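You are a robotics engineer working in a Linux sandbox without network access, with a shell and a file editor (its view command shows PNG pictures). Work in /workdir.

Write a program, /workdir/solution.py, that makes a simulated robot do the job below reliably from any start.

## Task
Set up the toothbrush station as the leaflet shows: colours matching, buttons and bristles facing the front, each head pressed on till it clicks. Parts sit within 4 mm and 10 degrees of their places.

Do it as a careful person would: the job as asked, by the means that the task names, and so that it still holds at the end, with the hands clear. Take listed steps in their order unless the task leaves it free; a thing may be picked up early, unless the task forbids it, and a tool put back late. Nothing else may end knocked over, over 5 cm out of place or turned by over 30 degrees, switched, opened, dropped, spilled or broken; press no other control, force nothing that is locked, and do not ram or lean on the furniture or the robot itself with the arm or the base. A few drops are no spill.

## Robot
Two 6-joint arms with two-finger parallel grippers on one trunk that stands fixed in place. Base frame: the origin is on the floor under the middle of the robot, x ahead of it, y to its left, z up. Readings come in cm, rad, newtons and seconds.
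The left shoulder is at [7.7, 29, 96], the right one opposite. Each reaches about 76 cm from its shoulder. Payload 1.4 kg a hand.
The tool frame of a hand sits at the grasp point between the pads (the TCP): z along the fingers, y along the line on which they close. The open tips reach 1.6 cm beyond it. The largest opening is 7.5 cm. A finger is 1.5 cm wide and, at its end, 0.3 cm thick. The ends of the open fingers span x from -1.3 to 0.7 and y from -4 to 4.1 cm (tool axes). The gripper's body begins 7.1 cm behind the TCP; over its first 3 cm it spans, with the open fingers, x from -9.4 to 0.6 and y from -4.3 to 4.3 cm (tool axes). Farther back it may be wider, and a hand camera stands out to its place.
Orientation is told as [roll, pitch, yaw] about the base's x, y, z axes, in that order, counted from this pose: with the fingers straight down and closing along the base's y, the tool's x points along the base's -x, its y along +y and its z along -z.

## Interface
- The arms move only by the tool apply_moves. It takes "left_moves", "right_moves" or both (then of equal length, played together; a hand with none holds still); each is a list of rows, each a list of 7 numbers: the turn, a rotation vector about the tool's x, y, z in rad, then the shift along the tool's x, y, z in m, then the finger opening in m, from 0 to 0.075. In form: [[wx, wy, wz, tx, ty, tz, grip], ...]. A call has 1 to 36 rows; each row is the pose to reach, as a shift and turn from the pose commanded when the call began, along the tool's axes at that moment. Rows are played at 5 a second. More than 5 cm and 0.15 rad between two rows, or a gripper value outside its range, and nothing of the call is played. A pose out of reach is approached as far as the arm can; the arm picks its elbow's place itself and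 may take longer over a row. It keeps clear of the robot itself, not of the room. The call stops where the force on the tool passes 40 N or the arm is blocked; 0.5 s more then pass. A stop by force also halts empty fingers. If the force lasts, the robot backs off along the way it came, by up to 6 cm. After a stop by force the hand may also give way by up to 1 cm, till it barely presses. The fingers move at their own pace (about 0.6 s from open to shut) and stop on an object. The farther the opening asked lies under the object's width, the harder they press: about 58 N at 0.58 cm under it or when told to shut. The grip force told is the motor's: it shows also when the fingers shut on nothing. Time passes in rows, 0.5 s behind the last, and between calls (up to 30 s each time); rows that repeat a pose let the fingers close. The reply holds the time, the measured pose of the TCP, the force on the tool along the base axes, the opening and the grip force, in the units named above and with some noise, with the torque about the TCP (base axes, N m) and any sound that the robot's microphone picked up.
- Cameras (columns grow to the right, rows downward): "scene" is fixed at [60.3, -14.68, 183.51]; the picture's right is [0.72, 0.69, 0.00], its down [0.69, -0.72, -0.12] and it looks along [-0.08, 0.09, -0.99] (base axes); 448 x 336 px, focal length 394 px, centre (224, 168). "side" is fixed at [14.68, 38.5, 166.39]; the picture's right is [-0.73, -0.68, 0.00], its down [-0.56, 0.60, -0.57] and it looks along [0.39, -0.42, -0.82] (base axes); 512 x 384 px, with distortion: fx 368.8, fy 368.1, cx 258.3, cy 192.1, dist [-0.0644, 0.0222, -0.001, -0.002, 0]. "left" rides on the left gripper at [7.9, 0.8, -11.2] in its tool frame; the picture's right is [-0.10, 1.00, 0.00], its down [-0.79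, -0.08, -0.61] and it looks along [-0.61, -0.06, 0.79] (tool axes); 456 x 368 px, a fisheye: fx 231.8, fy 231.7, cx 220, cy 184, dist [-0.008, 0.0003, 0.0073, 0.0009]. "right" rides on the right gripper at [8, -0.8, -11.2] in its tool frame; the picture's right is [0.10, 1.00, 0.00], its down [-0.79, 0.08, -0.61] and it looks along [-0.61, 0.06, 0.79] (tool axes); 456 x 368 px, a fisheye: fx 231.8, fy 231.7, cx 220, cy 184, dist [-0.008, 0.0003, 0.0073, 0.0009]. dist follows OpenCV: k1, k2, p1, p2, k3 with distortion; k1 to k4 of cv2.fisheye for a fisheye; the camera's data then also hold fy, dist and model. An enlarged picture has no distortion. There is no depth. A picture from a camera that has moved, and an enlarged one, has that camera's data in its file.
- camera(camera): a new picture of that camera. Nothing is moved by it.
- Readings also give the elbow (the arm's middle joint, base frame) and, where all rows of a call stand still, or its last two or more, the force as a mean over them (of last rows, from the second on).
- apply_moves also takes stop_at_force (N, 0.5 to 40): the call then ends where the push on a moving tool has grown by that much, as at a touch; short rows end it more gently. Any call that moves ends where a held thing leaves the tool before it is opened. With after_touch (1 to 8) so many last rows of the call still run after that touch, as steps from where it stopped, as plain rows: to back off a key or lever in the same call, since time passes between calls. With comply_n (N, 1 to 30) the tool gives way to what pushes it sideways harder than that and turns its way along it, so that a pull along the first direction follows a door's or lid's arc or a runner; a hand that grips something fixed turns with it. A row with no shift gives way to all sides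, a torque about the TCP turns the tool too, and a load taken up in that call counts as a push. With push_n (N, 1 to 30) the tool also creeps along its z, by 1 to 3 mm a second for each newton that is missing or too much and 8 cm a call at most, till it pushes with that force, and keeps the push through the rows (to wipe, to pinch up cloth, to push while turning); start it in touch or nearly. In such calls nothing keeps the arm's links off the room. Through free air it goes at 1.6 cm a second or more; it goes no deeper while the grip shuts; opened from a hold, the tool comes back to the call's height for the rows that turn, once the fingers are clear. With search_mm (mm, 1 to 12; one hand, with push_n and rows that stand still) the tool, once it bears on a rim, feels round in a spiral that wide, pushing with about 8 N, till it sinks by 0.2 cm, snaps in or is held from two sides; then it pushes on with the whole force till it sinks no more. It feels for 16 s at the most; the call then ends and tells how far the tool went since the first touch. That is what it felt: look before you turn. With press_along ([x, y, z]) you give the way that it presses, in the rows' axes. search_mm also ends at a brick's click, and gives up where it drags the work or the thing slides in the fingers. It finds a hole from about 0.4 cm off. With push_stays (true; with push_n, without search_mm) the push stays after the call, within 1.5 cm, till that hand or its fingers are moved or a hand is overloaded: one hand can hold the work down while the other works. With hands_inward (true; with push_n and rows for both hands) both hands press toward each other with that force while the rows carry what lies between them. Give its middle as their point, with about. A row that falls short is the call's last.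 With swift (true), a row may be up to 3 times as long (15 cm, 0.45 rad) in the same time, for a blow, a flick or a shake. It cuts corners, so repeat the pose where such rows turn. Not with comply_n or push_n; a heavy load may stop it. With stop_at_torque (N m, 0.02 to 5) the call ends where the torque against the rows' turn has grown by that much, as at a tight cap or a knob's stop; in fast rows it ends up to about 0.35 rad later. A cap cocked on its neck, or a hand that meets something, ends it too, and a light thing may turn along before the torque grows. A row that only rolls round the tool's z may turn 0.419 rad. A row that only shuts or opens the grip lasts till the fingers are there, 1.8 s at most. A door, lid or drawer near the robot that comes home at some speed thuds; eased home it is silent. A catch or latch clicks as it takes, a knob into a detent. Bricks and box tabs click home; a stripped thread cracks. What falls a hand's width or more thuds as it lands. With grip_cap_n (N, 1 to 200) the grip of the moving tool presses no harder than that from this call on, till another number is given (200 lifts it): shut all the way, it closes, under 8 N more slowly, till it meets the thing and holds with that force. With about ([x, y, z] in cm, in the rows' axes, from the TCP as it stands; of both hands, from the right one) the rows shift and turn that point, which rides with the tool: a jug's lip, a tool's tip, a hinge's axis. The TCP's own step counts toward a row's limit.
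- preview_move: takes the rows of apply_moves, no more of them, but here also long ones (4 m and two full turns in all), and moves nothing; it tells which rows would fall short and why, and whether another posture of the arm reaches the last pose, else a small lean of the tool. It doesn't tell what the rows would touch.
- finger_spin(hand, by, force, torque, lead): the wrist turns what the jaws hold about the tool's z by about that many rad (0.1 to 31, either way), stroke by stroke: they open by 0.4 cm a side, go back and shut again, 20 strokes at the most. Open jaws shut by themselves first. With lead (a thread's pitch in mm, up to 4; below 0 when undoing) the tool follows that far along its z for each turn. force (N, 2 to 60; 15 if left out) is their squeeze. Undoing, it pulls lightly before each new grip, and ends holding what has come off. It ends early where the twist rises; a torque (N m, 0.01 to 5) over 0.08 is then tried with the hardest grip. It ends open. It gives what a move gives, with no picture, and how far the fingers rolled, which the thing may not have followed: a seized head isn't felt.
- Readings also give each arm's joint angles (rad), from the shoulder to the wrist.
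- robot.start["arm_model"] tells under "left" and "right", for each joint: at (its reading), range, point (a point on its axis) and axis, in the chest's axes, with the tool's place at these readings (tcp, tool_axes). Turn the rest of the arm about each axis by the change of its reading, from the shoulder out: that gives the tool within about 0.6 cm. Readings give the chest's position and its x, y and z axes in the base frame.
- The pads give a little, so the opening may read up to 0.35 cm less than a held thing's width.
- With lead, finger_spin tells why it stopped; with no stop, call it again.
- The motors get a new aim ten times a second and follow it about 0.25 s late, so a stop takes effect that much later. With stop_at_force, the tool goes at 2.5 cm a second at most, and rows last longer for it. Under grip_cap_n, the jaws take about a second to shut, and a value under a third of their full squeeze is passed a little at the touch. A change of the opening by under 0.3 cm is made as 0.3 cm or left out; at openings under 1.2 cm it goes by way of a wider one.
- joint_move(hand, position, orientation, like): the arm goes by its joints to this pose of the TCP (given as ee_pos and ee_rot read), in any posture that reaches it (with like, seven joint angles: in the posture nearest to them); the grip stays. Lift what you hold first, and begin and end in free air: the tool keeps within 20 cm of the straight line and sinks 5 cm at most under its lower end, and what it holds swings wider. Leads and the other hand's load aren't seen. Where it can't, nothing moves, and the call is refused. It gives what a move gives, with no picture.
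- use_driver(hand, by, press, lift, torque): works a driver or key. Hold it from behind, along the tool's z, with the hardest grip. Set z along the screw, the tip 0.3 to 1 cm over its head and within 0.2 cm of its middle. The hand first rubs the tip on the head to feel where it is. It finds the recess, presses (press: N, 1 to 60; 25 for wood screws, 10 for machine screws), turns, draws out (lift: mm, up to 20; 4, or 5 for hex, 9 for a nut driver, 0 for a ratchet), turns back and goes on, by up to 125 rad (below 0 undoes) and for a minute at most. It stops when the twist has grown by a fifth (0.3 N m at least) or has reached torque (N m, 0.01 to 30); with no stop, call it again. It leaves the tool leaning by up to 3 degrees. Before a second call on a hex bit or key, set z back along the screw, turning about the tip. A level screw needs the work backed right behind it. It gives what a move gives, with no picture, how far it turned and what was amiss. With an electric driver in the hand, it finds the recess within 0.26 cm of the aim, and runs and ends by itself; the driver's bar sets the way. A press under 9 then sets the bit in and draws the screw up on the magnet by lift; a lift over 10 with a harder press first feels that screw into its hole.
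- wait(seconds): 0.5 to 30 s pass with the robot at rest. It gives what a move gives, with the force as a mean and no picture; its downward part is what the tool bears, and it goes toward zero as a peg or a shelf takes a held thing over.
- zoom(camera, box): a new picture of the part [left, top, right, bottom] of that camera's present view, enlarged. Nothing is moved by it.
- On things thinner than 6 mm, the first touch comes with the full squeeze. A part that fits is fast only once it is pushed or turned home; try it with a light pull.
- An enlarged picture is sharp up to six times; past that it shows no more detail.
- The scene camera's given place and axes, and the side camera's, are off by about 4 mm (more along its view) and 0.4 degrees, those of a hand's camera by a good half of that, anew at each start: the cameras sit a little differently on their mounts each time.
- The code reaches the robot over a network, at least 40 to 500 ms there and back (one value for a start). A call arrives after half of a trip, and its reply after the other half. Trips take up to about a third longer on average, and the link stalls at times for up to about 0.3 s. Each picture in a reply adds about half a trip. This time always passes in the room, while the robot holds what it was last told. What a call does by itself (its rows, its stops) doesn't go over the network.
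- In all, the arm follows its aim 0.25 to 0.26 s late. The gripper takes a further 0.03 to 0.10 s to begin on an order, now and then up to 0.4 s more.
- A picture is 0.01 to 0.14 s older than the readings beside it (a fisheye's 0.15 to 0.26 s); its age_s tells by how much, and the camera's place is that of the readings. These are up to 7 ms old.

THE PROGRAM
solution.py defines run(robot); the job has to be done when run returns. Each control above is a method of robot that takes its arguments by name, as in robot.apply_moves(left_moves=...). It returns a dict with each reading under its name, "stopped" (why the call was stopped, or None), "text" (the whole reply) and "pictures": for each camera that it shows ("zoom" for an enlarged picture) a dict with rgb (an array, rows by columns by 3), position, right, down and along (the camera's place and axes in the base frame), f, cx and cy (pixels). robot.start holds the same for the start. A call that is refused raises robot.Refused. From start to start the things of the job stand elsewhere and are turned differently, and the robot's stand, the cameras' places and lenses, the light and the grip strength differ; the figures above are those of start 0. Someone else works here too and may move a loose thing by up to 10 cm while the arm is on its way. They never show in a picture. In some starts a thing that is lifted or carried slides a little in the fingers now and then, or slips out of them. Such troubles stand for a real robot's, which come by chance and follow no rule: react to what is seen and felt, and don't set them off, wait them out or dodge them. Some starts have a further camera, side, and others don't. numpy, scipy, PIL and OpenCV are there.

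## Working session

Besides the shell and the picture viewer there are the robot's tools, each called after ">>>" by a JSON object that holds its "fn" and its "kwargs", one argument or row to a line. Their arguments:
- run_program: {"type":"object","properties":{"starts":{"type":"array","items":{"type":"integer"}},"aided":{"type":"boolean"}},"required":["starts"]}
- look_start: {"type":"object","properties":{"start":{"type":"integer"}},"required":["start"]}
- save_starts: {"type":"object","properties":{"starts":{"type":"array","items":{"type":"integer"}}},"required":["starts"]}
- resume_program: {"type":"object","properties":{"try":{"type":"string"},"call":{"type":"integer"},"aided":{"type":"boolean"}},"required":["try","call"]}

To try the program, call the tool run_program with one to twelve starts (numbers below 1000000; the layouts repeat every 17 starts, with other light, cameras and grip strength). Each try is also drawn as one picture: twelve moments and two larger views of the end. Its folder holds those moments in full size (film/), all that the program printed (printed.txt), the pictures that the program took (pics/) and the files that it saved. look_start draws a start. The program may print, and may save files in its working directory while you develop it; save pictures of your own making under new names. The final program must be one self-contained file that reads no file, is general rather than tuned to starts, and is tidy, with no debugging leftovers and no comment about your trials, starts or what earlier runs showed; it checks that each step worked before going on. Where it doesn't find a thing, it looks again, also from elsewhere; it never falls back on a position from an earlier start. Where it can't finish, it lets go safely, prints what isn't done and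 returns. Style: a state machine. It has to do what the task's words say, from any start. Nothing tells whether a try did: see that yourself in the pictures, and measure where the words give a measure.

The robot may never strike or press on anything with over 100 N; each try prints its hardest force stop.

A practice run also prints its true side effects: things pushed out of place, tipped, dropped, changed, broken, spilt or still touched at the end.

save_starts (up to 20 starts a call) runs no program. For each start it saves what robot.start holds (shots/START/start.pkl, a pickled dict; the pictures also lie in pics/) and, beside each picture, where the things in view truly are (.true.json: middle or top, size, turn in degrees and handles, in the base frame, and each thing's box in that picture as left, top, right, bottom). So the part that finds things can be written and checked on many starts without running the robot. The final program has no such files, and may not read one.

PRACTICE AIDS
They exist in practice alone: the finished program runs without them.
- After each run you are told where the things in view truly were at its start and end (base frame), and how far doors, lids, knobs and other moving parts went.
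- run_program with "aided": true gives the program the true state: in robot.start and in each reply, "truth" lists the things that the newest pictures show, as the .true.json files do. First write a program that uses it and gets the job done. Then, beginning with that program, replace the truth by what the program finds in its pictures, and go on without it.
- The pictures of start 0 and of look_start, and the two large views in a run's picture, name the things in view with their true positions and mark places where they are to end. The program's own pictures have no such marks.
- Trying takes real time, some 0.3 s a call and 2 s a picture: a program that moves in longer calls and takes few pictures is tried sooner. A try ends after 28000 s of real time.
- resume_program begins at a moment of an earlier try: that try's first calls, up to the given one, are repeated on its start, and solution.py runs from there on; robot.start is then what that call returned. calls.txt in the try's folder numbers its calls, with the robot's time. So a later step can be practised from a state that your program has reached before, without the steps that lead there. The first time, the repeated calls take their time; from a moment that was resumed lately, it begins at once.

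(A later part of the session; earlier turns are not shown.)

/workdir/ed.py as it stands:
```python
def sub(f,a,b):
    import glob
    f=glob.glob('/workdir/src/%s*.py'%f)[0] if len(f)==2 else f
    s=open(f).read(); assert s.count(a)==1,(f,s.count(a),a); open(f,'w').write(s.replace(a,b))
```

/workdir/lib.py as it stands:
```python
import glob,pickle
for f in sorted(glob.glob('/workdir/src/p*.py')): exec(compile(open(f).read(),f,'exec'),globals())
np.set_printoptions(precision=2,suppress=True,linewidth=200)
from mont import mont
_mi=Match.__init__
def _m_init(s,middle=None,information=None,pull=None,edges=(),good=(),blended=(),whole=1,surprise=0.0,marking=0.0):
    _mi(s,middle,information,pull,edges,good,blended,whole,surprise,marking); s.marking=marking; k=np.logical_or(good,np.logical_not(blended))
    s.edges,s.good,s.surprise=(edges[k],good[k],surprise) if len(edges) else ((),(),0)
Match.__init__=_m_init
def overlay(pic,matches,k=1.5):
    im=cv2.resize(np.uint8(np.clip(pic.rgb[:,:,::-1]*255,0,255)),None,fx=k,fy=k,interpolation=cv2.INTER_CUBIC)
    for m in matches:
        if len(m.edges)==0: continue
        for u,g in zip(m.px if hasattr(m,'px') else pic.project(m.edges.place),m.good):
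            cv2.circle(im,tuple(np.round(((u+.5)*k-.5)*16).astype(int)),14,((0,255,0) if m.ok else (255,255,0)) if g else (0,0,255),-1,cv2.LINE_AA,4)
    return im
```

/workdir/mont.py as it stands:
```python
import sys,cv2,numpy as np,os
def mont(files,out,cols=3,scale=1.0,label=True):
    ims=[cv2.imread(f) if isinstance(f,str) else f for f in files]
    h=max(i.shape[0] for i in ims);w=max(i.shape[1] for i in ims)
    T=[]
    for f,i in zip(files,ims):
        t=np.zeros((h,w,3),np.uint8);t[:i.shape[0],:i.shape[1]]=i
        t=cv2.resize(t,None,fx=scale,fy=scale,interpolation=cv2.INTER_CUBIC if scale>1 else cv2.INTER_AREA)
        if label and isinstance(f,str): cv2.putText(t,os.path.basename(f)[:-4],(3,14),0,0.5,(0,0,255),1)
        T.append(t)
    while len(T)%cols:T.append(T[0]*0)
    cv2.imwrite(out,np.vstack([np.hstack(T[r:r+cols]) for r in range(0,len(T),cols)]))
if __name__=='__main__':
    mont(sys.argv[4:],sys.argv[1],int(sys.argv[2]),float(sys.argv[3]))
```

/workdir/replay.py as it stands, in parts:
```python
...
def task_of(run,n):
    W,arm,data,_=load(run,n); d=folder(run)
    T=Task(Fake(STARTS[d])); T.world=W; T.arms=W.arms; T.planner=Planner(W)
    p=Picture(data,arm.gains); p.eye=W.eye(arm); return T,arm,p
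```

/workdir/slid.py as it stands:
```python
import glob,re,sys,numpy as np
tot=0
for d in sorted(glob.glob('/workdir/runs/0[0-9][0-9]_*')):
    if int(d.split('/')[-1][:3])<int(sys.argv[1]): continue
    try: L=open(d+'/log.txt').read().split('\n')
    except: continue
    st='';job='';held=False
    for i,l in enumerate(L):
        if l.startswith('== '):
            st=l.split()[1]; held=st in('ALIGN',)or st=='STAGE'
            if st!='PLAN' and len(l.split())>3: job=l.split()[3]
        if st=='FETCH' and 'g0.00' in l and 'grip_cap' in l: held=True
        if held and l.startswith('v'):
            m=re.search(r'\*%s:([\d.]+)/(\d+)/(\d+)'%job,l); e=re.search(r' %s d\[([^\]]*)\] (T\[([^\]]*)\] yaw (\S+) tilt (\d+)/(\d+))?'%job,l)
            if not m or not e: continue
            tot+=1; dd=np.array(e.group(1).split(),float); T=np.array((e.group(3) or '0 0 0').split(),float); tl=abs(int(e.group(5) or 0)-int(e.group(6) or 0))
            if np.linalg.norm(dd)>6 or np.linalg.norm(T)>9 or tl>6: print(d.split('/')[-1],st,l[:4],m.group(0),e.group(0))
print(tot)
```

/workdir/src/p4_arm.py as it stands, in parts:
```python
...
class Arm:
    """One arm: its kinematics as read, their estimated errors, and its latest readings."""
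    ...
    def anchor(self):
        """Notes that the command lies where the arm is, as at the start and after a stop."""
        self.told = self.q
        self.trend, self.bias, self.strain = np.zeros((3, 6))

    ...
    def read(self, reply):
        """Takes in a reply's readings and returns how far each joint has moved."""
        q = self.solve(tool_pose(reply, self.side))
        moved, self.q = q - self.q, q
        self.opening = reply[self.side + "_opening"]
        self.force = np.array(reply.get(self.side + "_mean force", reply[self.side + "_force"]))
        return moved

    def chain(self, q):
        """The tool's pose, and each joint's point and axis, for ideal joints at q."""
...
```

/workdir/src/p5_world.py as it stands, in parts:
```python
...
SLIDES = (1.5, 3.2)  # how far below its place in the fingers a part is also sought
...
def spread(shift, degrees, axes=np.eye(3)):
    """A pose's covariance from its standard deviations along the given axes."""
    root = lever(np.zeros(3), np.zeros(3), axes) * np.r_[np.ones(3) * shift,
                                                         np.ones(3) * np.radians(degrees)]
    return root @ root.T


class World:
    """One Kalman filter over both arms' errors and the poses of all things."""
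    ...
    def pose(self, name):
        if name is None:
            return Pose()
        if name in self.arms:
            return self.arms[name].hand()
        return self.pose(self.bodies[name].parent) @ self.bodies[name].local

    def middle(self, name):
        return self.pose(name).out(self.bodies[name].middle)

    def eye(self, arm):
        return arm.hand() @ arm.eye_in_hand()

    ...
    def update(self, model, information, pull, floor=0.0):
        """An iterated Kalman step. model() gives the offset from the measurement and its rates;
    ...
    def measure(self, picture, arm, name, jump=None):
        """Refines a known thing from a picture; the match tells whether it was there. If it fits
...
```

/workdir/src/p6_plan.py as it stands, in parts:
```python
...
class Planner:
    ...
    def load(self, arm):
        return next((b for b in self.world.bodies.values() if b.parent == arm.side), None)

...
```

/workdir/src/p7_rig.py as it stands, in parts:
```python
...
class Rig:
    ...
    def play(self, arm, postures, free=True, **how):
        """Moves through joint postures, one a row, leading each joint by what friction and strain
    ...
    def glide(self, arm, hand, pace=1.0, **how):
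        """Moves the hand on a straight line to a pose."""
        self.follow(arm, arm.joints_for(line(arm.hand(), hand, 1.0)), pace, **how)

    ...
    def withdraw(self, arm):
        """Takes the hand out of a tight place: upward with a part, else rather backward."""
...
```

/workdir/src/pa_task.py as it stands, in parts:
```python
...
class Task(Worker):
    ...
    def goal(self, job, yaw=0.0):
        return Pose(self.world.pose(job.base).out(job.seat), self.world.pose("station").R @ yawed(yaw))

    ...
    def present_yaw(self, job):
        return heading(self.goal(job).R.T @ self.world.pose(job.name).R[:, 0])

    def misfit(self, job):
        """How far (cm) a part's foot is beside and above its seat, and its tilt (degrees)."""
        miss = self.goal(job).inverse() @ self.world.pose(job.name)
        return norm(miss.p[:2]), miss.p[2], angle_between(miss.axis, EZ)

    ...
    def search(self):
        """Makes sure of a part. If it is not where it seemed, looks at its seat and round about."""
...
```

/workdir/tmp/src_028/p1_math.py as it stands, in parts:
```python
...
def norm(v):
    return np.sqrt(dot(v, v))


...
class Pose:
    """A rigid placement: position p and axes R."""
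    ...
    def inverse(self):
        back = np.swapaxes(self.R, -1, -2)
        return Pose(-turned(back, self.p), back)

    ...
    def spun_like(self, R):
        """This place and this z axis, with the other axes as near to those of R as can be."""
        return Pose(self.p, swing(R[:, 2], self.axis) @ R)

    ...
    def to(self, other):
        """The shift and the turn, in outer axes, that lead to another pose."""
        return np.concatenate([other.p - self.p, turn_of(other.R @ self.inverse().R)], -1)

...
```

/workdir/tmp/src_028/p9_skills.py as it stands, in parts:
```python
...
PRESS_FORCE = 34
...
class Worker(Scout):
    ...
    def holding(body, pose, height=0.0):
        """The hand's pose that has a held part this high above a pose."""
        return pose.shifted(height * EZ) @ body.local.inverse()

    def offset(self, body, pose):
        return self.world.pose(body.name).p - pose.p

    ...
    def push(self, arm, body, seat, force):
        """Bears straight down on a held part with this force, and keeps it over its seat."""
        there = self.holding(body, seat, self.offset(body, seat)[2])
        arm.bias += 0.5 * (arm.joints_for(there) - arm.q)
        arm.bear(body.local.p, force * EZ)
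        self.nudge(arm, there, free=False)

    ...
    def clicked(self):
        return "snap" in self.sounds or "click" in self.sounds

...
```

```bash
cd /workdir && cat > hy4.py <<'E'
import sys
from replay import *
_ch=World.choose
def ch(self,body,matches,vague):
    b=_ch(self,body,matches,vague)
    print('   ',body.name,vague,'->',b,[(m.fitted,m.count,round(m.merit),int(m.ok)) for m in matches]); return b
World.choose=ch
run=sys.argv[1]; name=sys.argv[2]
for n in map(int,sys.argv[3:]):
    T,arm,p=task_of(run,n); b=T.world.bodies[name]; b.lead=50; before=b.local
    m=T.measure(arm,p,[name])[0]; print(n,arm.side,m.fitted,m.count,m.quality,before.to(b.local))
E
python3 hy4.py 29:68 'head for the teal handle' 147 148 149 150 151 152; python3 slid.py 24 | cut -c1-170
```

```text
147 right 41 47 0.8723404255319149 [ 0.01  0.   -0.09 -0.    0.01  0.  ]
148 left 105 110 0.9545454545454546 [ 0.01  0.01  0.01  0.   -0.01  0.  ]
    head for the teal handle False -> 3 [(23, 29, 26, 1), (28, 35, 30, 1), (30, 34, 31, 1), (31, 35, 38, 1), (26, 35, 25, 1)]
149 right 31 35 0.8857142857142857 [ 0.73  0.02 -0.25 -0.    0.01  0.  ]
    head for the teal handle False -> 2 [(27, 87, -55, 0), (60, 80, 61, 1), (61, 81, 62, 1), (33, 115, -33, 0), (36, 109, -37, 0)]
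150 left 61 81 0.7530864197530864 [-0.56  0.13 -0.92  0.01 -0.05  0.03]
    head for the teal handle False -> 0 [(42, 50, 48, 1), (47, 65, 31, 1), (51, 72, 35, 1), (52, 61, 45, 1), (54, 62, 50, 1)]
151 right 42 50 0.84 [ 0.05  0.03  0.12  0.02 -0.03  0.01]
    head for the teal handle False -> 1 [(24, 46, -1, 0), (67, 69, 85, 1), (67, 69, 85, 1), (66, 68, 84, 1), (65, 67, 83, 1)]
152 right 67 69 0.9710144927536232 [ 0.4  -0.    2.24 -0.01  0.01 -0.  ]
026_start1 FETCH v088 *ring-y:0.95/2/43  ring-y d[ 0.3 -0.  -0.5] T[ 0 -2  1] yaw -8/167 tilt 1/180
026_start1 FETCH v103 *ring-y:0.98/3/41  ring-y d[ 0.6 -0.1 -1.5] T[ 0 -2  3] yaw 82/175 tilt 2/179
026_start1 ALIGN v104 *ring-y:0.98/1/41  ring-y d[ 1.2 -0.6 -1.6] T[-1 -3  2] yaw 50/144 tilt 0/179
026_start1 ALIGN v105 *ring-y:1.00/2/24  ring-y d[ 0.5  1.9 -0.7] T[-1 -1  0] yaw 50/144 tilt 1/179
026_start1 ALIGN v106 *ring-y:1.00/1/41  ring-y d[ 0.5 -0.1  0.5] T[ 0 -1  1] yaw 50/143 tilt 0/180
026_start1 ALIGN v107 *ring-y:0.91/1/23  ring-y d[0.  0.1 0. ] T[ 0 -1  1] yaw 50/143 tilt 0/180
026_start3 ALIGN v061 *pH:0.76/2/45  pH d[-0.4  0.6  0.5] T[ 0 -1 42] yaw -69/-4 tilt 1/4
026_start3 ALIGN v062 *pH:0.75/6/75  pH d[  0.2   1.1 -24.9] T[ 0  1 17] yaw -3/-4 tilt 4/4
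026_start3 ALIGN v063 *pH:0.95/3/81  pH d[ -1.3   2.5 -15.5] T[-1  1  1] yaw -1/-1 tilt 1/2
026_start7 ALIGN v077 *ring-t:0.92/2/39  ring-t d[1.6 7.  0.3] T[ 2  7 -1] yaw 70/64 tilt 4/2
026_start7 ALIGN v078 *ring-t:1.00/3/20  ring-t d[-0.7 -6.9  1.3] T[1 0 0] yaw 70/64 tilt 4/2
026_start7 ALIGN v216 *timer:0.66/5/59  timer d[ -9.9 -21.4 -12.8] T[ 0 -2 -1] yaw -170/168 tilt 2/0
026_start8 STAGE v040 *pH:0.94/3/161  pH d[ -1.3   5.8 -10.6] T[-1 -2  0] yaw -168/-66 tilt 90/90
026_start8 FETCH v118 *ring-t:0.71/3/38  ring-t d[ 0.4 -0.1  0.2] T[ 0 -1  3] yaw -122/1 tilt 4/180
026_start8 ALIGN v119 *ring-t:0.84/1/37  ring-t d[-0.8  1.  -0.3] T[0 0 1] yaw 170/-67 tilt 1/177
026_start8 ALIGN v120 *ring-t:1.00/1/18  ring-t d[ 0.1 -0.9 -0.1] T[ 0 -1  0] yaw 170/-67 tilt 1/177
026_start8 ALIGN v121 *ring-t:0.76/1/38  ring-t d[1.  1.4 0.2] T[ 0 -2  0] yaw 170/-67 tilt 1/178
026_start8 ALIGN v122 *ring-t:1.00/2/18  ring-t d[-0.   0.6  0.1] T[ 0 -1  0] yaw 170/-67 tilt 1/178
027_start56 ALIGN v040 *pH:0.88/2/93  pH d[ 7.4  0.4 -8.5] T[ 0 -1  1] yaw -1/-1 tilt 5/5
027_start56 FETCH v082 *ring-p:1.00/2/33  ring-p d[ 2.5 -2.   7.5] T[0 1 4] yaw -131/0 tilt 2/1
027_start59 FETCH v097 *ring-y:0.77/3/39  ring-y d[0.7 0.1 1.3] T[0 1 0] yaw -98/-30 tilt 2/180
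027_start59 ALIGN v098 *ring-y:0.82/1/39  ring-y d[ 0.2 -1.9 -0.1] T[1 0 0] yaw -80/-12 tilt 0/178
027_start59 ALIGN v099 *ring-y:0.96/1/23  ring-y d[-0.3 -0.2  0.2] T[0 0 0] yaw -80/-12 tilt 0/178
027_start59 ALIGN v100 *ring-y:0.79/1/39  ring-y d[ 0.2 -0.1  0.5] T[ 0 -1  0] yaw -80/-11 tilt 0/178
027_start59 ALIGN v101 *ring-y:0.88/1/26  ring-y d[-0.2 -0.1  0.1] T[ 0 -1  0] yaw -80/-11 tilt 0/178
027_start59 FETCH v137 *head-y:0.17/3/46  head-y d[-0.5  0.  -0.8] T[ 3  1 30] yaw 10/23 tilt 1/5
027_start59 ALIGN v138 *head-y:0.92/6/87  head-y d[ -2.4   3.7 -28. ] T[1 2 1] yaw 12/13 tilt 5/6
028_start67 ALIGN v098 *head-p:0.82/0/17  head-p d[  0.8  -0.2 -15.6] T[  2  -1 -15] yaw 0/1 tilt 1/1
028_start67 ALIGN v099 *head-p:0.97/3/36  head-p d[ 4.4 -1.1 15. ] T[ 7 -1  0] yaw 0/0 tilt 2/2
028_start67 ALIGN v102 *head-p:0.71/2/17  head-p d[  0.5  -0.  -10.2] T[  5  -1 -10] yaw 8/0 tilt 1/4
028_start67 ALIGN v103 *head-p:1.00/3/42  head-p d[-2.1 -0.3 11.9] T[ 4 -2  0] yaw 4/-8 tilt 1/3
028_start68 ALIGN v150 *head-y:0.84/3/19  head-y d[ -7.9   1.7 -46.2] T[ -6   1 -46] yaw 1/-2 tilt 1/1
028_start68 STAGE v151 *head-y:0.11/1/109  head-y d[-1.2  0.7  0.6] T[-20 -11 -42] yaw 44/51 tilt 0/47
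028_start73 ALIGN v072 *ring-y:1.00/4/18  ring-y d[ -1.8  -0.1 -49.8] T[ -2  -2 -49] yaw 0/2 tilt 0/1
028_start73 ALIGN v073 *ring-y:0.83/3/36  ring-y d[ -7.3   4.  -41.9] T[ -9   4 -90] yaw -30/-28 tilt 6/1
028_start73 ALIGN v074 *ring-y:0.00/0/0  ring-y d[ 0.  0. -0.] T[ -9   4 -90] yaw -30/-28 tilt 6/1
028_start73 STAGE v075 *ring-y:0.00/0/53  ring-y d[-1.   0.7  0.9] T[-16  11 -89] yaw -41/-39 tilt 0/6
028_start74 ALIGN v073 *ring-y:0.94/3/18  ring-y d[  0.8   0.2 -48. ] T[  0  -1 -47] yaw 80/18 tilt 1/1
028_start74 ALIGN v074 *ring-y:0.72/5/36  ring-y d[ -9.3   3.6 -41.6] T[ -8   3 -88] yaw 39/-22 tilt 3/1
028_start74 ALIGN v075 *ring-y:0.04/1/25  ring-y d[-0.  0. -0.] T[ -8   3 -88] yaw 39/-22 tilt 3/1
028_start74 ALIGN v076 *ring-y:0.71/4/35  ring-y d[ -5.2   4.9 -31.2] T[ -7 -98  10] yaw 29/-5 tilt 3/0
028_start74 ALIGN v077 *ring-y:0.00/1/35  ring-y d[-0. -0.  0.] T[ -7 -98  10] yaw 29/-5 tilt 3/0
028_start74 ALIGN v078 *ring-y:0.96/2/26  ring-y d[ -1.2   3.5 -37.3] T[  -4 -102    4] yaw 18/-5 tilt 9/0
028_start74 ALIGN v079 *ring-y:0.00/0/0  ring-y d[ 0.  0. -0.] T[  -4 -102    3] yaw 18/-5 tilt 9/0
028_start74 STAGE v080 *ring-y:0.00/0/44  ring-y d[-0.9  0.1 -0.3] T[ -27   37 -152] yaw 28/-33 tilt 0/11
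028_start74 FETCH v085 *ring-y:0.91/1/33  ring-y d[ 0.3 -1.  -1. ] T[ 1 -1  1] yaw 27/30 tilt 2/180
028_start74 ALIGN v086 *ring-y:1.00/1/35  ring-y d[-0.7  0.   0.9] T[ 0 -2  1] yaw 110/114 tilt 1/178
028_start74 ALIGN v087 *ring-y:1.00/1/23  ring-y d[ 0.   1.3 -0.6] T[ 0 -1  1] yaw 110/114 tilt 2/178
028_start74 ALIGN v088 *ring-y:0.97/1/35  ring-y d[ 0.7 -0.3  0.2] T[ 0 -1  1] yaw 110/113 tilt 0/180
028_start74 ALIGN v089 *ring-y:0.96/1/24  ring-y d[-0.  -0.2  0.1] T[ 0 -1  1] yaw 110/113 tilt 0/180
028_start74 ALIGN v090 *ring-y:1.00/2/32  ring-y d[-0.7  0.4 -0.1] T[ 0 -1  0] yaw 110/114 tilt 1/178
028_start74 ALIGN v091 *ring-y:1.00/1/24  ring-y d[-0. -0.  0.] T[ 0 -1  0] yaw 110/114 tilt 1/178
028_start74 ALIGN v092 *ring-y:1.00/2/32  ring-y d[ 0.9 -0.6 -0.2] T[ 0 -1  1] yaw 110/114 tilt 1/178
028_start74 ALIGN v093 *ring-y:1.00/1/23  ring-y d[ 0.  -0.1  0.1] T[ 0 -1  1] yaw 110/114 tilt 1/178
028_start74 ALIGN v156 *beaker:0.18/3/106  beaker d[ 1.6 -0.9  0.7] T[ -2 -16   5] yaw 159/-45 tilt 2/27
028_start74 ALIGN v157 *beaker:0.99/5/101  beaker d[ 2.8 16.6 -4.4] T[1 0 1] yaw 163/-45 tilt 26/27
028_start74 ALIGN v158 *beaker:0.81/4/124  beaker d[9.1 7.5 8. ] T[ 9  6 -9] yaw 120/-85 tilt 17/19
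028_start74 ALIGN v159 *beaker:0.92/3/83  beaker d[-8.8 -8.   9. ] T[ 0 -2  0] yaw 120/-85 tilt 18/19
028_start76 FETCH v090 *ring-t:0.91/2/43  ring-t d[ 5.2 -2.1 -4. ] T[ 6 -5 -1] yaw -5/-2 tilt 5/2
028_start76 ALIGN v093 *ring-t:0.86/1/43  ring-t d[0.9 0.8 0.4] T[ 1 -9 -1] yaw -50/-48 tilt 0/4
028_start76 ALIGN v094 *ring-t:0.94/3/16  ring-t d[ -0.8   0.4 -45.9] T[  1  -9 -47] yaw -50/-48 tilt 1/4
028_start76 ALIGN v095 *ring-t:0.96/4/25  ring-t d[ -3.9   8.7 -45.8] T[ -2  -1 -91] yaw -43/-38 tilt 7/4
028_start76 ALIGN v096 *ring-t:0.00/0/0  ring-t d[0. 0. 0.] T[ -2  -1 -91] yaw -43/-38 tilt 7/4
028_start76 ALIGN v097 *ring-t:0.00/1/64  ring-t d[0.2 0.1 0.2] T[ -8   6 -90] yaw -10/-5 tilt 0/3
028_start76 ALIGN v098 *ring-t:0.94/3/18  ring-t d[ -1.7   0.6 -46.8] T[ -10    6 -137] yaw -9/-5 tilt 1/3
028_start76 ALIGN v099 *ring-t:0.00/0/48  ring-t d[0. 0. 0.] T[ -13    0 -138] yaw 10/15 tilt 0/3
028_start76 ALIGN v100 *ring-t:0.00/1/62  ring-t d[ 0. -0.  0.] T[ -13    0 -138] yaw 10/15 tilt 0/3
028_start76 ALIGN v101 *ring-t:0.00/2/42  ring-t d[0. 0. 0.] T[ -13    0 -137] yaw 10/15 tilt 0/3
028_start76 ALIGN v102 *ring-t:1.00/3/19  ring-t d[ -1.   -0.7 -45.1] T[ -14   -1 -182] yaw 11/15 tilt 2/3
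028_start76 STAGE v103 *ring-t:0.00/0/0  ring-t d[ 0.6 -0.1 -0. ] T[ -12  -15 -182] yaw 40/58 tilt 0/5
028_start76 FETCH v107 *ring-t:0.70/2/37  ring-t d[0.4 0.2 0.3] T[ 0 -1  0] yaw 40/-57 tilt 2/180
028_start76 ALIGN v108 *ring-t:0.77/4/43  ring-t d[-1.  -2.1 -1.2] T[ 0 -1  1] yaw 69/-27 tilt 2/179
028_start76 ALIGN v109 *ring-t:0.97/1/29  ring-t d[ 0.7  0.2 -0.3] T[ 0 -1  0] yaw 69/-27 tilt 1/179
028_start76 ALIGN v110 *ring-t:0.74/1/43  ring-t d[-0.5  0.5 -0.8] T[-1  0  2] yaw 70/-26 tilt 0/180
028_start76 ALIGN v111 *ring-t:0.97/2/31  ring-t d[ 0.5  0.1 -0.3] T[0 0 1] yaw 70/-26 tilt 0/180
028_start77 ALIGN v091 *ring-p:0.86/4/14  ring-p d[  0.9   0.1 -53.2] T[ 0 51 -7] yaw -170/15 tilt 1/0
028_start77 ALIGN v092 *ring-p:0.75/3/36  ring-p d[ -2.9  -5.3 -42.8] T[-4 46  0] yaw 179/15 tilt 5/0
028_start77 ALIGN v093 *ring-p:0.00/0/0  ring-p d[-0. -0.  0.] T[-4 46  0] yaw 179/15 tilt 5/0
028_start77 STAGE v094 *ring-p:0.00/0/44  ring-p d[-0.1 -0.9 -0.7] T[-15  -3 -94] yaw 152/19 tilt 0/5
029_start68 ALIGN v149 *head-t:0.90/4/40  head-t d[ 0.1 -4.7 -4.2] T[ 2 -4 -3] yaw -1/2 tilt 31/1
029_start68 ALIGN v150 *head-t:0.85/3/74  head-t d[ -0.1 -11.4   8.9] T[  1 -16   6] yaw -2/2 tilt 31/1
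029_start68 STAGE v151 *head-t:0.80/2/50  head-t d[ 0.  -0.2 -0.1] T[-2 -4 15] yaw -67/-60 tilt 88/58
029_start68 STAGE v152 *head-t:0.97/5/69  head-t d[  4.6  -0.  -22.7] T[-1 -2  1] yaw -89/54 tilt 91/91
2356
```

```bash
cd /workdir && cat sn.py; python3 - <<'E'
import pickle,sys,glob,re,numpy as np
exec(open('lib.py').read())
out=[]
for d in sorted(glob.glob('runs/02[3-9]_start*')):
    try: F=pickle.load(open(d+'/forces.pkl','rb')); S=pickle.load(open(d+'/start.pkl','rb'))
    except Exception as e: continue
    A={h:Arm(S,h) for h in('left','right')}; C={f[0]:i for i,f in enumerate(F)}
    for l in open(d+'/log.txt'):
        if "'snap'" in l:
            n=int(re.search(r'#(\d+)',l).group(1))
            if n not in C: continue
            f=F[C[n]]; p=F[C[n]-1]; a=A[f[1]]; m=a.chain(p[3])[0].to(a.chain(f[2])[0])
            out.append((norm(m[:3]),p[4][2],f[4][2],d,n))
out.sort(reverse=True); print(len(out))
for o in out[:15]: print('lead %.1f F %.0f -> %.0f %s #%d'%o)
print(np.percentile([o[0] for o in out],[10,50,90]),np.percentile([o[1] for o in out],[10,50,90,99]))
E
grep -h STOP runs/028_start77/log.txt | cut -c1-200 | head -5
```

```text
import re,glob,sys,numpy as np
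out=[]
for d in sorted(glob.glob('runs/%s_start*'%sys.argv[1])):
    try: L=open(d+'/log.txt').read().split('\n')
    except Exception: continue
    st=None; rec=None
    for l in L:
        if l.startswith('== '):
            st=l.split()[1]
            if st=='PRESS': rec=dict(d=d[5:],job=l.split()[3],F=[],snap=None); out.append(rec)
        elif st=='PRESS' and l.startswith('  #'):
            F=np.array(re.search(r'F \[([^\]]*)\]',l)[1].split(),float); rec['F'].append(F[2])
            if 'snap' in l and rec['snap'] is None: rec['snap']=len(rec['F'])
        elif st=='RELEASE' and rec and l.startswith('v') and 'rel' not in rec:
            m=re.findall(r'(\S+) d\[[^\]]*\] T\[[^\]]*\] yaw (-?\d+)/(-?\d+)',l)
            if len(m)==2: rec['rel']=int(m[0][2])-int(m[1][2])
print(len(out),'no snap:',[(r['d'],r['job'],max(r['F']),r.get('rel')) for r in out if r['snap'] is None and r['d']!='028_start77'])
S=[r for r in out if r['snap']]
print('max F before snap',np.percentile([max(r['F'][:r['snap']]) for r in S],[0,10,50,90,100]),'steps',np.percentile([r['snap'] for r in S],[0,10,50,90,100]))
print(sorted([(abs(r['rel']),r['d'],max(r['F'][:r['snap']])) for r in S if 'rel' in r])[-10:])
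127
lead 45.9 F 2 -> 32 runs/028_start68 #654
lead 7.8 F 10 -> 16 runs/023_start21 #567
lead 7.1 F 11 -> 16 runs/025_start42 #894
lead 7.1 F 10 -> 15 runs/025_start38 #674
lead 7.1 F 11 -> 12 runs/026_start1 #849
lead 7.0 F 11 -> 12 runs/029_start76 #514
lead 7.0 F 11 -> 14 runs/028_start72 #524
lead 6.9 F 10 -> 13 runs/028_start78 #443
lead 6.9 F 11 -> 14 runs/025_start45 #537
lead 6.8 F 10 -> 14 runs/028_start72 #473
lead 6.8 F 11 -> 15 runs/027_start62 #597
lead 6.7 F 13 -> 16 runs/028_start68 #566
lead 6.7 F 11 -> 16 runs/028_start76 #595
lead 6.7 F 12 -> 14 runs/028_start70 #568
lead 6.7 F 11 -> 12 runs/025_start38 #622
[2.69 4.61 6.69] [ 8.52 10.4  12.5  13.47]
  #472 t724 l n2 d0.97 g0.00  [46.86  9.69 94.45] F [-1.6  0.6  6.9] op 1.24 58.2 STOP stopped in row 2 (left hand): the arm was blocked; the commanded pose is no {'stops so far': 1} 
  #505 t762 l n2 d1.00 g0.00  [46.71  9.84 94.37] F [-2.1 -0.1  8.2] op 1.24 57.6 STOP stopped in row 2 (left hand): the arm was blocked; the commanded pose is no {'stops so far': 2} 
  #535 t795 l n2 d0.92 g0.00  [46.69  9.73 94.42] F [-1.5  0.9  7.3] op 1.24 57.8 STOP stopped in row 2 (left hand): the arm was blocked; the commanded pose is no {'stops so far': 3} 
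  #569 t832 l n2 d0.92 g0.00  [46.73  9.75 94.35] F [-0.9  0.   8. ] op 1.24 58.0 STOP stopped in row 2 (left hand): the arm was blocked; the commanded pose is no {'stops so far': 4} 
  #604 t870 l n2 d1.11 g0.00  [46.88  9.8  94.37] F [-1.2  0.8  7.7] op 1.24 57.7 STOP stopped in row 2 (left hand): the arm was blocked; the commanded pose is no {'stops so far': 5} 
```

```bash
cd /workdir && cp -r src tmp/src_029 && cat ed.py xspin.py && python3 - <<'E'
from ed import sub
sub('p7','''        if reply["stopped"] or any("out of reach" in key for key in reply):
            arm.anchor()
''','''        if reply["stopped"] or any("out of reach" in key for key in reply):
            for each in self.arms.values() if reply["stopped"] else [arm]:
                each.anchor()
''')
sub('p7','''            arm.bias = np.zeros(6)
            self.play(arm, np.tile(arm.q, (2, 1)), free=False)
            raise''','''            if norm(arm.force) > 5:
                arm.bias = np.zeros(6)
                self.play(arm, np.tile(arm.q, (2, 1)), free=False)
            arm.anchor()
            raise''')
sub('p4','''    def square_up(self):''','''    def lead(self):
        """How far (cm) the command lies beyond where the tool has got to."""
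        return norm(self.chain(self.told)[0].p - self.chain(self.q)[0].p)

    def square_up(self):''')
sub('p9','''PRESS_FORCE = 34
''','''PRESS_FORCE, PRESS_LEAD = 32, 8.5  # with a much longer lead the robot takes the arm for blocked
''')
sub('p9','''            if self.clicked() or arm.force[2] > PRESS_FORCE or self.offset(body, seat)[2] < -1.5:
                break
''','''            if (self.clicked() or arm.force[2] > PRESS_FORCE or arm.lead() > PRESS_LEAD
                    or self.offset(body, seat)[2] < -1.5):
                break
''')
sub('p9','''        height = reached = self.offset(body, seat)[2]
        while height > last and reached - height < 0.4:''','''        height = reached = self.offset(body, seat)[2]
        most = arm.force[2] + 12
        while height > last and reached - height < 0.4 and arm.force[2] < most:''')
sub('p9','''        self.glide(arm, self.holding(body, stage, 0.9), 0.6)
''','''        self.glide(arm, self.holding(body, stage, 0.9), 0.6, stop_at_force=15)
''')
sub('p9','''        world.update(model, np.eye(2) / 0.03 ** 2, np.zeros(2))
''','''        world.update(model, np.eye(2) / 0.03 ** 2, np.zeros(2))
        body.gripped = body.local
''')
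sub('p5','''        self.parent, self.local, self.sure = None, Pose(), False
''','''        self.parent, self.local, self.gripped, self.sure = None, Pose(), Pose(), False
''')
sub('p5','''                changes += [Pose(-slid * pose.R[2]) for slid in SLIDES if slid < body.middle[2]]
''','''                changes += [body.local.inverse() @ body.gripped.spun_like(body.local.R)]
                changes += [Pose(-slid * pose.R[2]) for slid in SLIDES if slid < body.middle[2]]
''')
sub('p5','''        pose, margin = self.pose(body.name), 1 if vague else 4 + 0.25 * matches[0].count
        least = 24 if body.parent in self.arms and body.kind != "ring" else 0
''','''        pose, held = self.pose(body.name), body.parent in self.arms
        margin = 1 if vague else 4 + 0.25 * matches[0].count + 10 * (held and matches[0].ok)
        least = 24 if held and body.kind != "ring" else 0
''')
sub('pa','''                self.withdraw(arm)
            if arm.opening < 0.3:''','''                self.withdraw(arm)
            if arm.lead() > 1.2 and norm(arm.force) < 5:
                arm.anchor()
            if arm.opening < 0.3:''')
sub('pa','''            self.push(arm, job.part, self.goal(job, self.present_yaw(job)), 5)
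        there = self.holding(job.part, self.goal(job, self.yaw), self.misfit(job)[1] + 0.1)
''','''            self.push(arm, job.part, self.goal(job, self.present_yaw(job)), 10)
        there = self.holding(job.part, self.goal(job, self.yaw), self.misfit(job)[1] + 0.1 * (not is_head))
''')
sub('pa','''spread([play, play, 0.06 + 0.3 * proud], [0.5, 0.5, 2.5]))''','''
                    spread([play, play, 0.06 + 0.3 * proud], [0.5, 0.5, 20 if proud else 2.5]))''')
sub('pa','''rest, 
''','''rest,
''')
E
grep -n -A8 'def spun_like' src/p1_math.py
sed -i 's/b.lead=50;/b.lead=50; b.gripped=b.local if "G" not in globals() else G; G=b.gripped;/' hy4.py
python3 hy4.py 29:68 'head for the teal handle' 147 148 149 150 151 152
python3 hy4.py 26:3 'pink handle' 60 61 62 63; python3 hy4.py 26:7 timer 215 216; python3 hy4.py 26:8 'pink handle' 39 40;python3 hy4.py 27:56 'pink handle' 39 40; python3 hy4.py 27:59 'head for the yellow handle' 137 138; python3 hy4.py 28:74 beaker 156 157 158 159
```

```text
def sub(f,a,b):
    import glob
    f=glob.glob('/workdir/src/%s*.py'%f)[0] if len(f)==2 else f
    s=open(f).read(); assert s.count(a)==1,(f,s.count(a),a); open(f,'w').write(s.replace(a,b))
MOST_SETBACKS=14
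SPIN={'n':0,'off':False,'seen':set()}
_att=Worker.attach
def _a(self,arm,body):
    _att(self,arm,body); SPIN['off']=False
    if body.kind=='head' and body.name not in SPIN['seen']:
        SPIN['seen'].add(body.name); SPIN['n']+=1
        if SPIN['n']<3:
            body.local=body.local@Pose(R=yawed(25 if SPIN['n']==1 else -25)); SPIN['off']=SPIN['n']==2; say('   INJECTED spin',SPIN)
Worker.attach=_a
_bt=World.bristles_turn
def _b(self,p,name):
    s=_bt(self,p,name); say('   bristles',s); return 0 if SPIN['off'] else s
World.bristles_turn=_b
144:    def spun_like(self, R):
145-        """This place and this z axis, with the other axes as near to those of R as can be."""
146-        return Pose(self.p, swing(R[:, 2], self.axis) @ R)
147-
148-    def nudged(self, twist):
149-        return Pose(self.p + twist[..., :3], turn(twist[..., 3:]) @ self.R)
150-
151-    def to(self, other):
152-        """The shift and the turn, in outer axes, that lead to another pose."""
147 right 41 47 0.8723404255319149 [ 0.01  0.   -0.09 -0.    0.01  0.  ]
148 left 105 110 0.9545454545454546 [ 0.01  0.01  0.01  0.   -0.01  0.  ]
    head for the teal handle False -> 0 [(23, 29, 26, 1), (28, 35, 30, 1), (30, 34, 31, 1), (28, 31, 39, 1), (25, 34, 27, 1), (34, 41, 38, 1)]
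149 right 23 29 0.7931034482758621 [ 0. -0.  0.  0.  0.  0.]
    head for the teal handle False -> 3 [(27, 87, -55, 0), (60, 80, 61, 1), (61, 81, 62, 1), (100, 104, 117, 1), (30, 116, -42, 0), (27, 111, -53, 0)]
150 left 100 104 0.9615384615384616 [-0.23  0.24  2.41 -0.02 -0.56  0.07]
    head for the teal handle False -> 0 [(42, 50, 48, 1), (47, 65, 31, 1), (51, 72, 35, 1), (52, 59, 46, 1), (50, 57, 46, 1), (55, 62, 52, 1)]
151 right 42 50 0.84 [ 0.05  0.03  0.12  0.02 -0.03  0.01]
    head for the teal handle False -> 1 [(24, 46, -1, 0), (67, 69, 85, 1), (67, 69, 85, 1), (28, 47, -7, 1), (66, 68, 84, 1), (65, 67, 83, 1)]
152 right 67 69 0.9710144927536232 [ 0.4  -0.    2.24 -0.01  0.01 -0.  ]
    pink handle True -> 1 [(66, 68, 116, 1), (67, 70, 119, 1), (67, 70, 119, 1), (61, 63, 108, 1), (60, 63, 97, 1), (73, 103, 38, 1), (72, 98, 43, 1), (61, 64, 91, 1), (60, 63, 109, 1), (67, 70, 113, 1), (67, 70, 119, 1), (63, 77, 99, 1), (65, 76, 104, 1)]
60 right 67 70 0.9571428571428572 [-0.02 -0.03  0.05  0.1   0.    0.05]
    pink handle True -> 12 [(34, 45, 73, 1), (36, 49, 71, 1), (36, 49, 71, 1), (32, 50, 63, 1), (30, 40, 62, 1), (41, 72, 9, 0), (49, 82, 17, 1), (44, 69, 53, 1), (31, 41, 69, 1), (35, 49, 69, 1), (36, 49, 73, 1), (73, 85, 115, 1), (82, 85, 134, 1)]
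61 right 82 85 0.9647058823529412 [4.08 0.12 0.6  0.05 0.13 0.03]
    pink handle False -> 0 [(23, 37, 12, 1), (33, 39, 33, 1), (28, 37, 23, 1), (28, 35, 28, 1), (28, 38, 23, 1), (31, 34, 33, 1)]
62 left 23 37 0.6216216216216216 [ 0.09 -0.05 -0.29 -0.09  0.06 -0.04]
    pink handle False -> 4 [(55, 85, 79, 1), (77, 81, 127, 1), (78, 81, 129, 1), (34, 52, 65, 1), (78, 80, 130, 1), (77, 79, 129, 1)]
63 right 78 80 0.975 [ 1.24 -0.04  0.99  0.   -0.03 -0.01]
    timer False -> 0 [(26, 48, 4, 0), (27, 50, 4, 0), (26, 49, 3, 0), (27, 50, 4, 0), (31, 46, 16, 1), (12, 31, -7, 0)]
215 right 26 48 0.5416666666666666 [-0.02  0.    0.    0.   -0.    0.  ]
    timer False -> 2 [(0, 35, -35, 0), (15, 45, -15, 0), (48, 58, 38, 1), (24, 47, 1, 0), (0, 0, 0, 0), (3, 30, -24, 0)]
216 right 48 58 0.8275862068965517 [ 2.34  0.   -0.78 -0.   -0.03  0.  ]
39 left 140 146 0.958904109589041 [ 0.01  0.02 -0.02 -0.    0.    0.  ]
    pink handle False -> 4 [(50, 132, -18, 0), (152, 161, 161, 1), (152, 161, 161, 1), (152, 161, 161, 1), (153, 161, 163, 1), (152, 161, 161, 1)]
40 left 153 161 0.9503105590062112 [ 0.81  0.01  0.73  0.02  0.   -0.01]
39 left 85 93 0.9139784946236559 [-0.05  0.01 -0.01  0.   -0.    0.  ]
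    pink handle False -> 3 [(53, 74, 44, 1), (82, 93, 86, 1), (82, 93, 86, 1), (82, 93, 86, 1), (82, 93, 86, 1), (60, 65, 58, 1)]
40 left 82 93 0.8817204301075269 [ 0.49 -0.01  0.25  0.01  0.07  0.  ]
    head for the yellow handle False -> 5 [(7, 44, -30, 0), (8, 35, -27, 0), (9, 40, -18, 0), (21, 54, -24, 0), (68, 81, 65, 1), (70, 81, 69, 1)]
137 right 70 81 0.8641975308641975 [ 1.93 -0.05  2.18 -0.13  0.01 -0.17]
    head for the yellow handle False -> 3 [(11, 35, -23, 0), (15, 38, -4, 0), (76, 83, 85, 1), (90, 94, 107, 1), (82, 88, 97, 1), (89, 94, 105, 1)]
138 right 90 94 0.9574468085106383 [ 1.66 -0.08  2.23 -0.15 -0.09 -0.22]
    beaker False -> 0 [(13, 105, -79, 0), (57, 108, 6, 0), (60, 106, 14, 0), (57, 106, 8, 0), (42, 88, -4, 0), (53, 97, 9, 0)]
156 right 13 105 0.12380952380952381 [ 0. -0. -0.  0.  0.  0.]
    beaker False -> 2 [(23, 79, -33, 0), (99, 100, 98, 1), (103, 105, 101, 1), (99, 100, 98, 1), (26, 101, -49, 0), (6, 47, -35, 0)]
157 left 103 105 0.9809523809523809 [-2.28  0.07  2.97 -0.05 -0.49 -0.03]
    beaker False -> 1 [(39, 136, -58, 0), (95, 124, 66, 1), (90, 124, 56, 1), (19, 83, -45, 0), (21, 130, -88, 0), (19, 136, -98, 0)]
158 right 95 124 0.7661290322580645 [-2.6  -0.08  0.12  0.02 -0.29  0.01]
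    beaker False -> 1 [(1, 56, -54, 0), (76, 83, 69, 1), (76, 83, 69, 1), (23, 98, -52, 0), (76, 83, 69, 1), (36, 71, 1, 0)]
159 left 76 83 0.9156626506024096 [ 0.48 -0.05 -1.27  0.01 -0.02 -0.  ]
```

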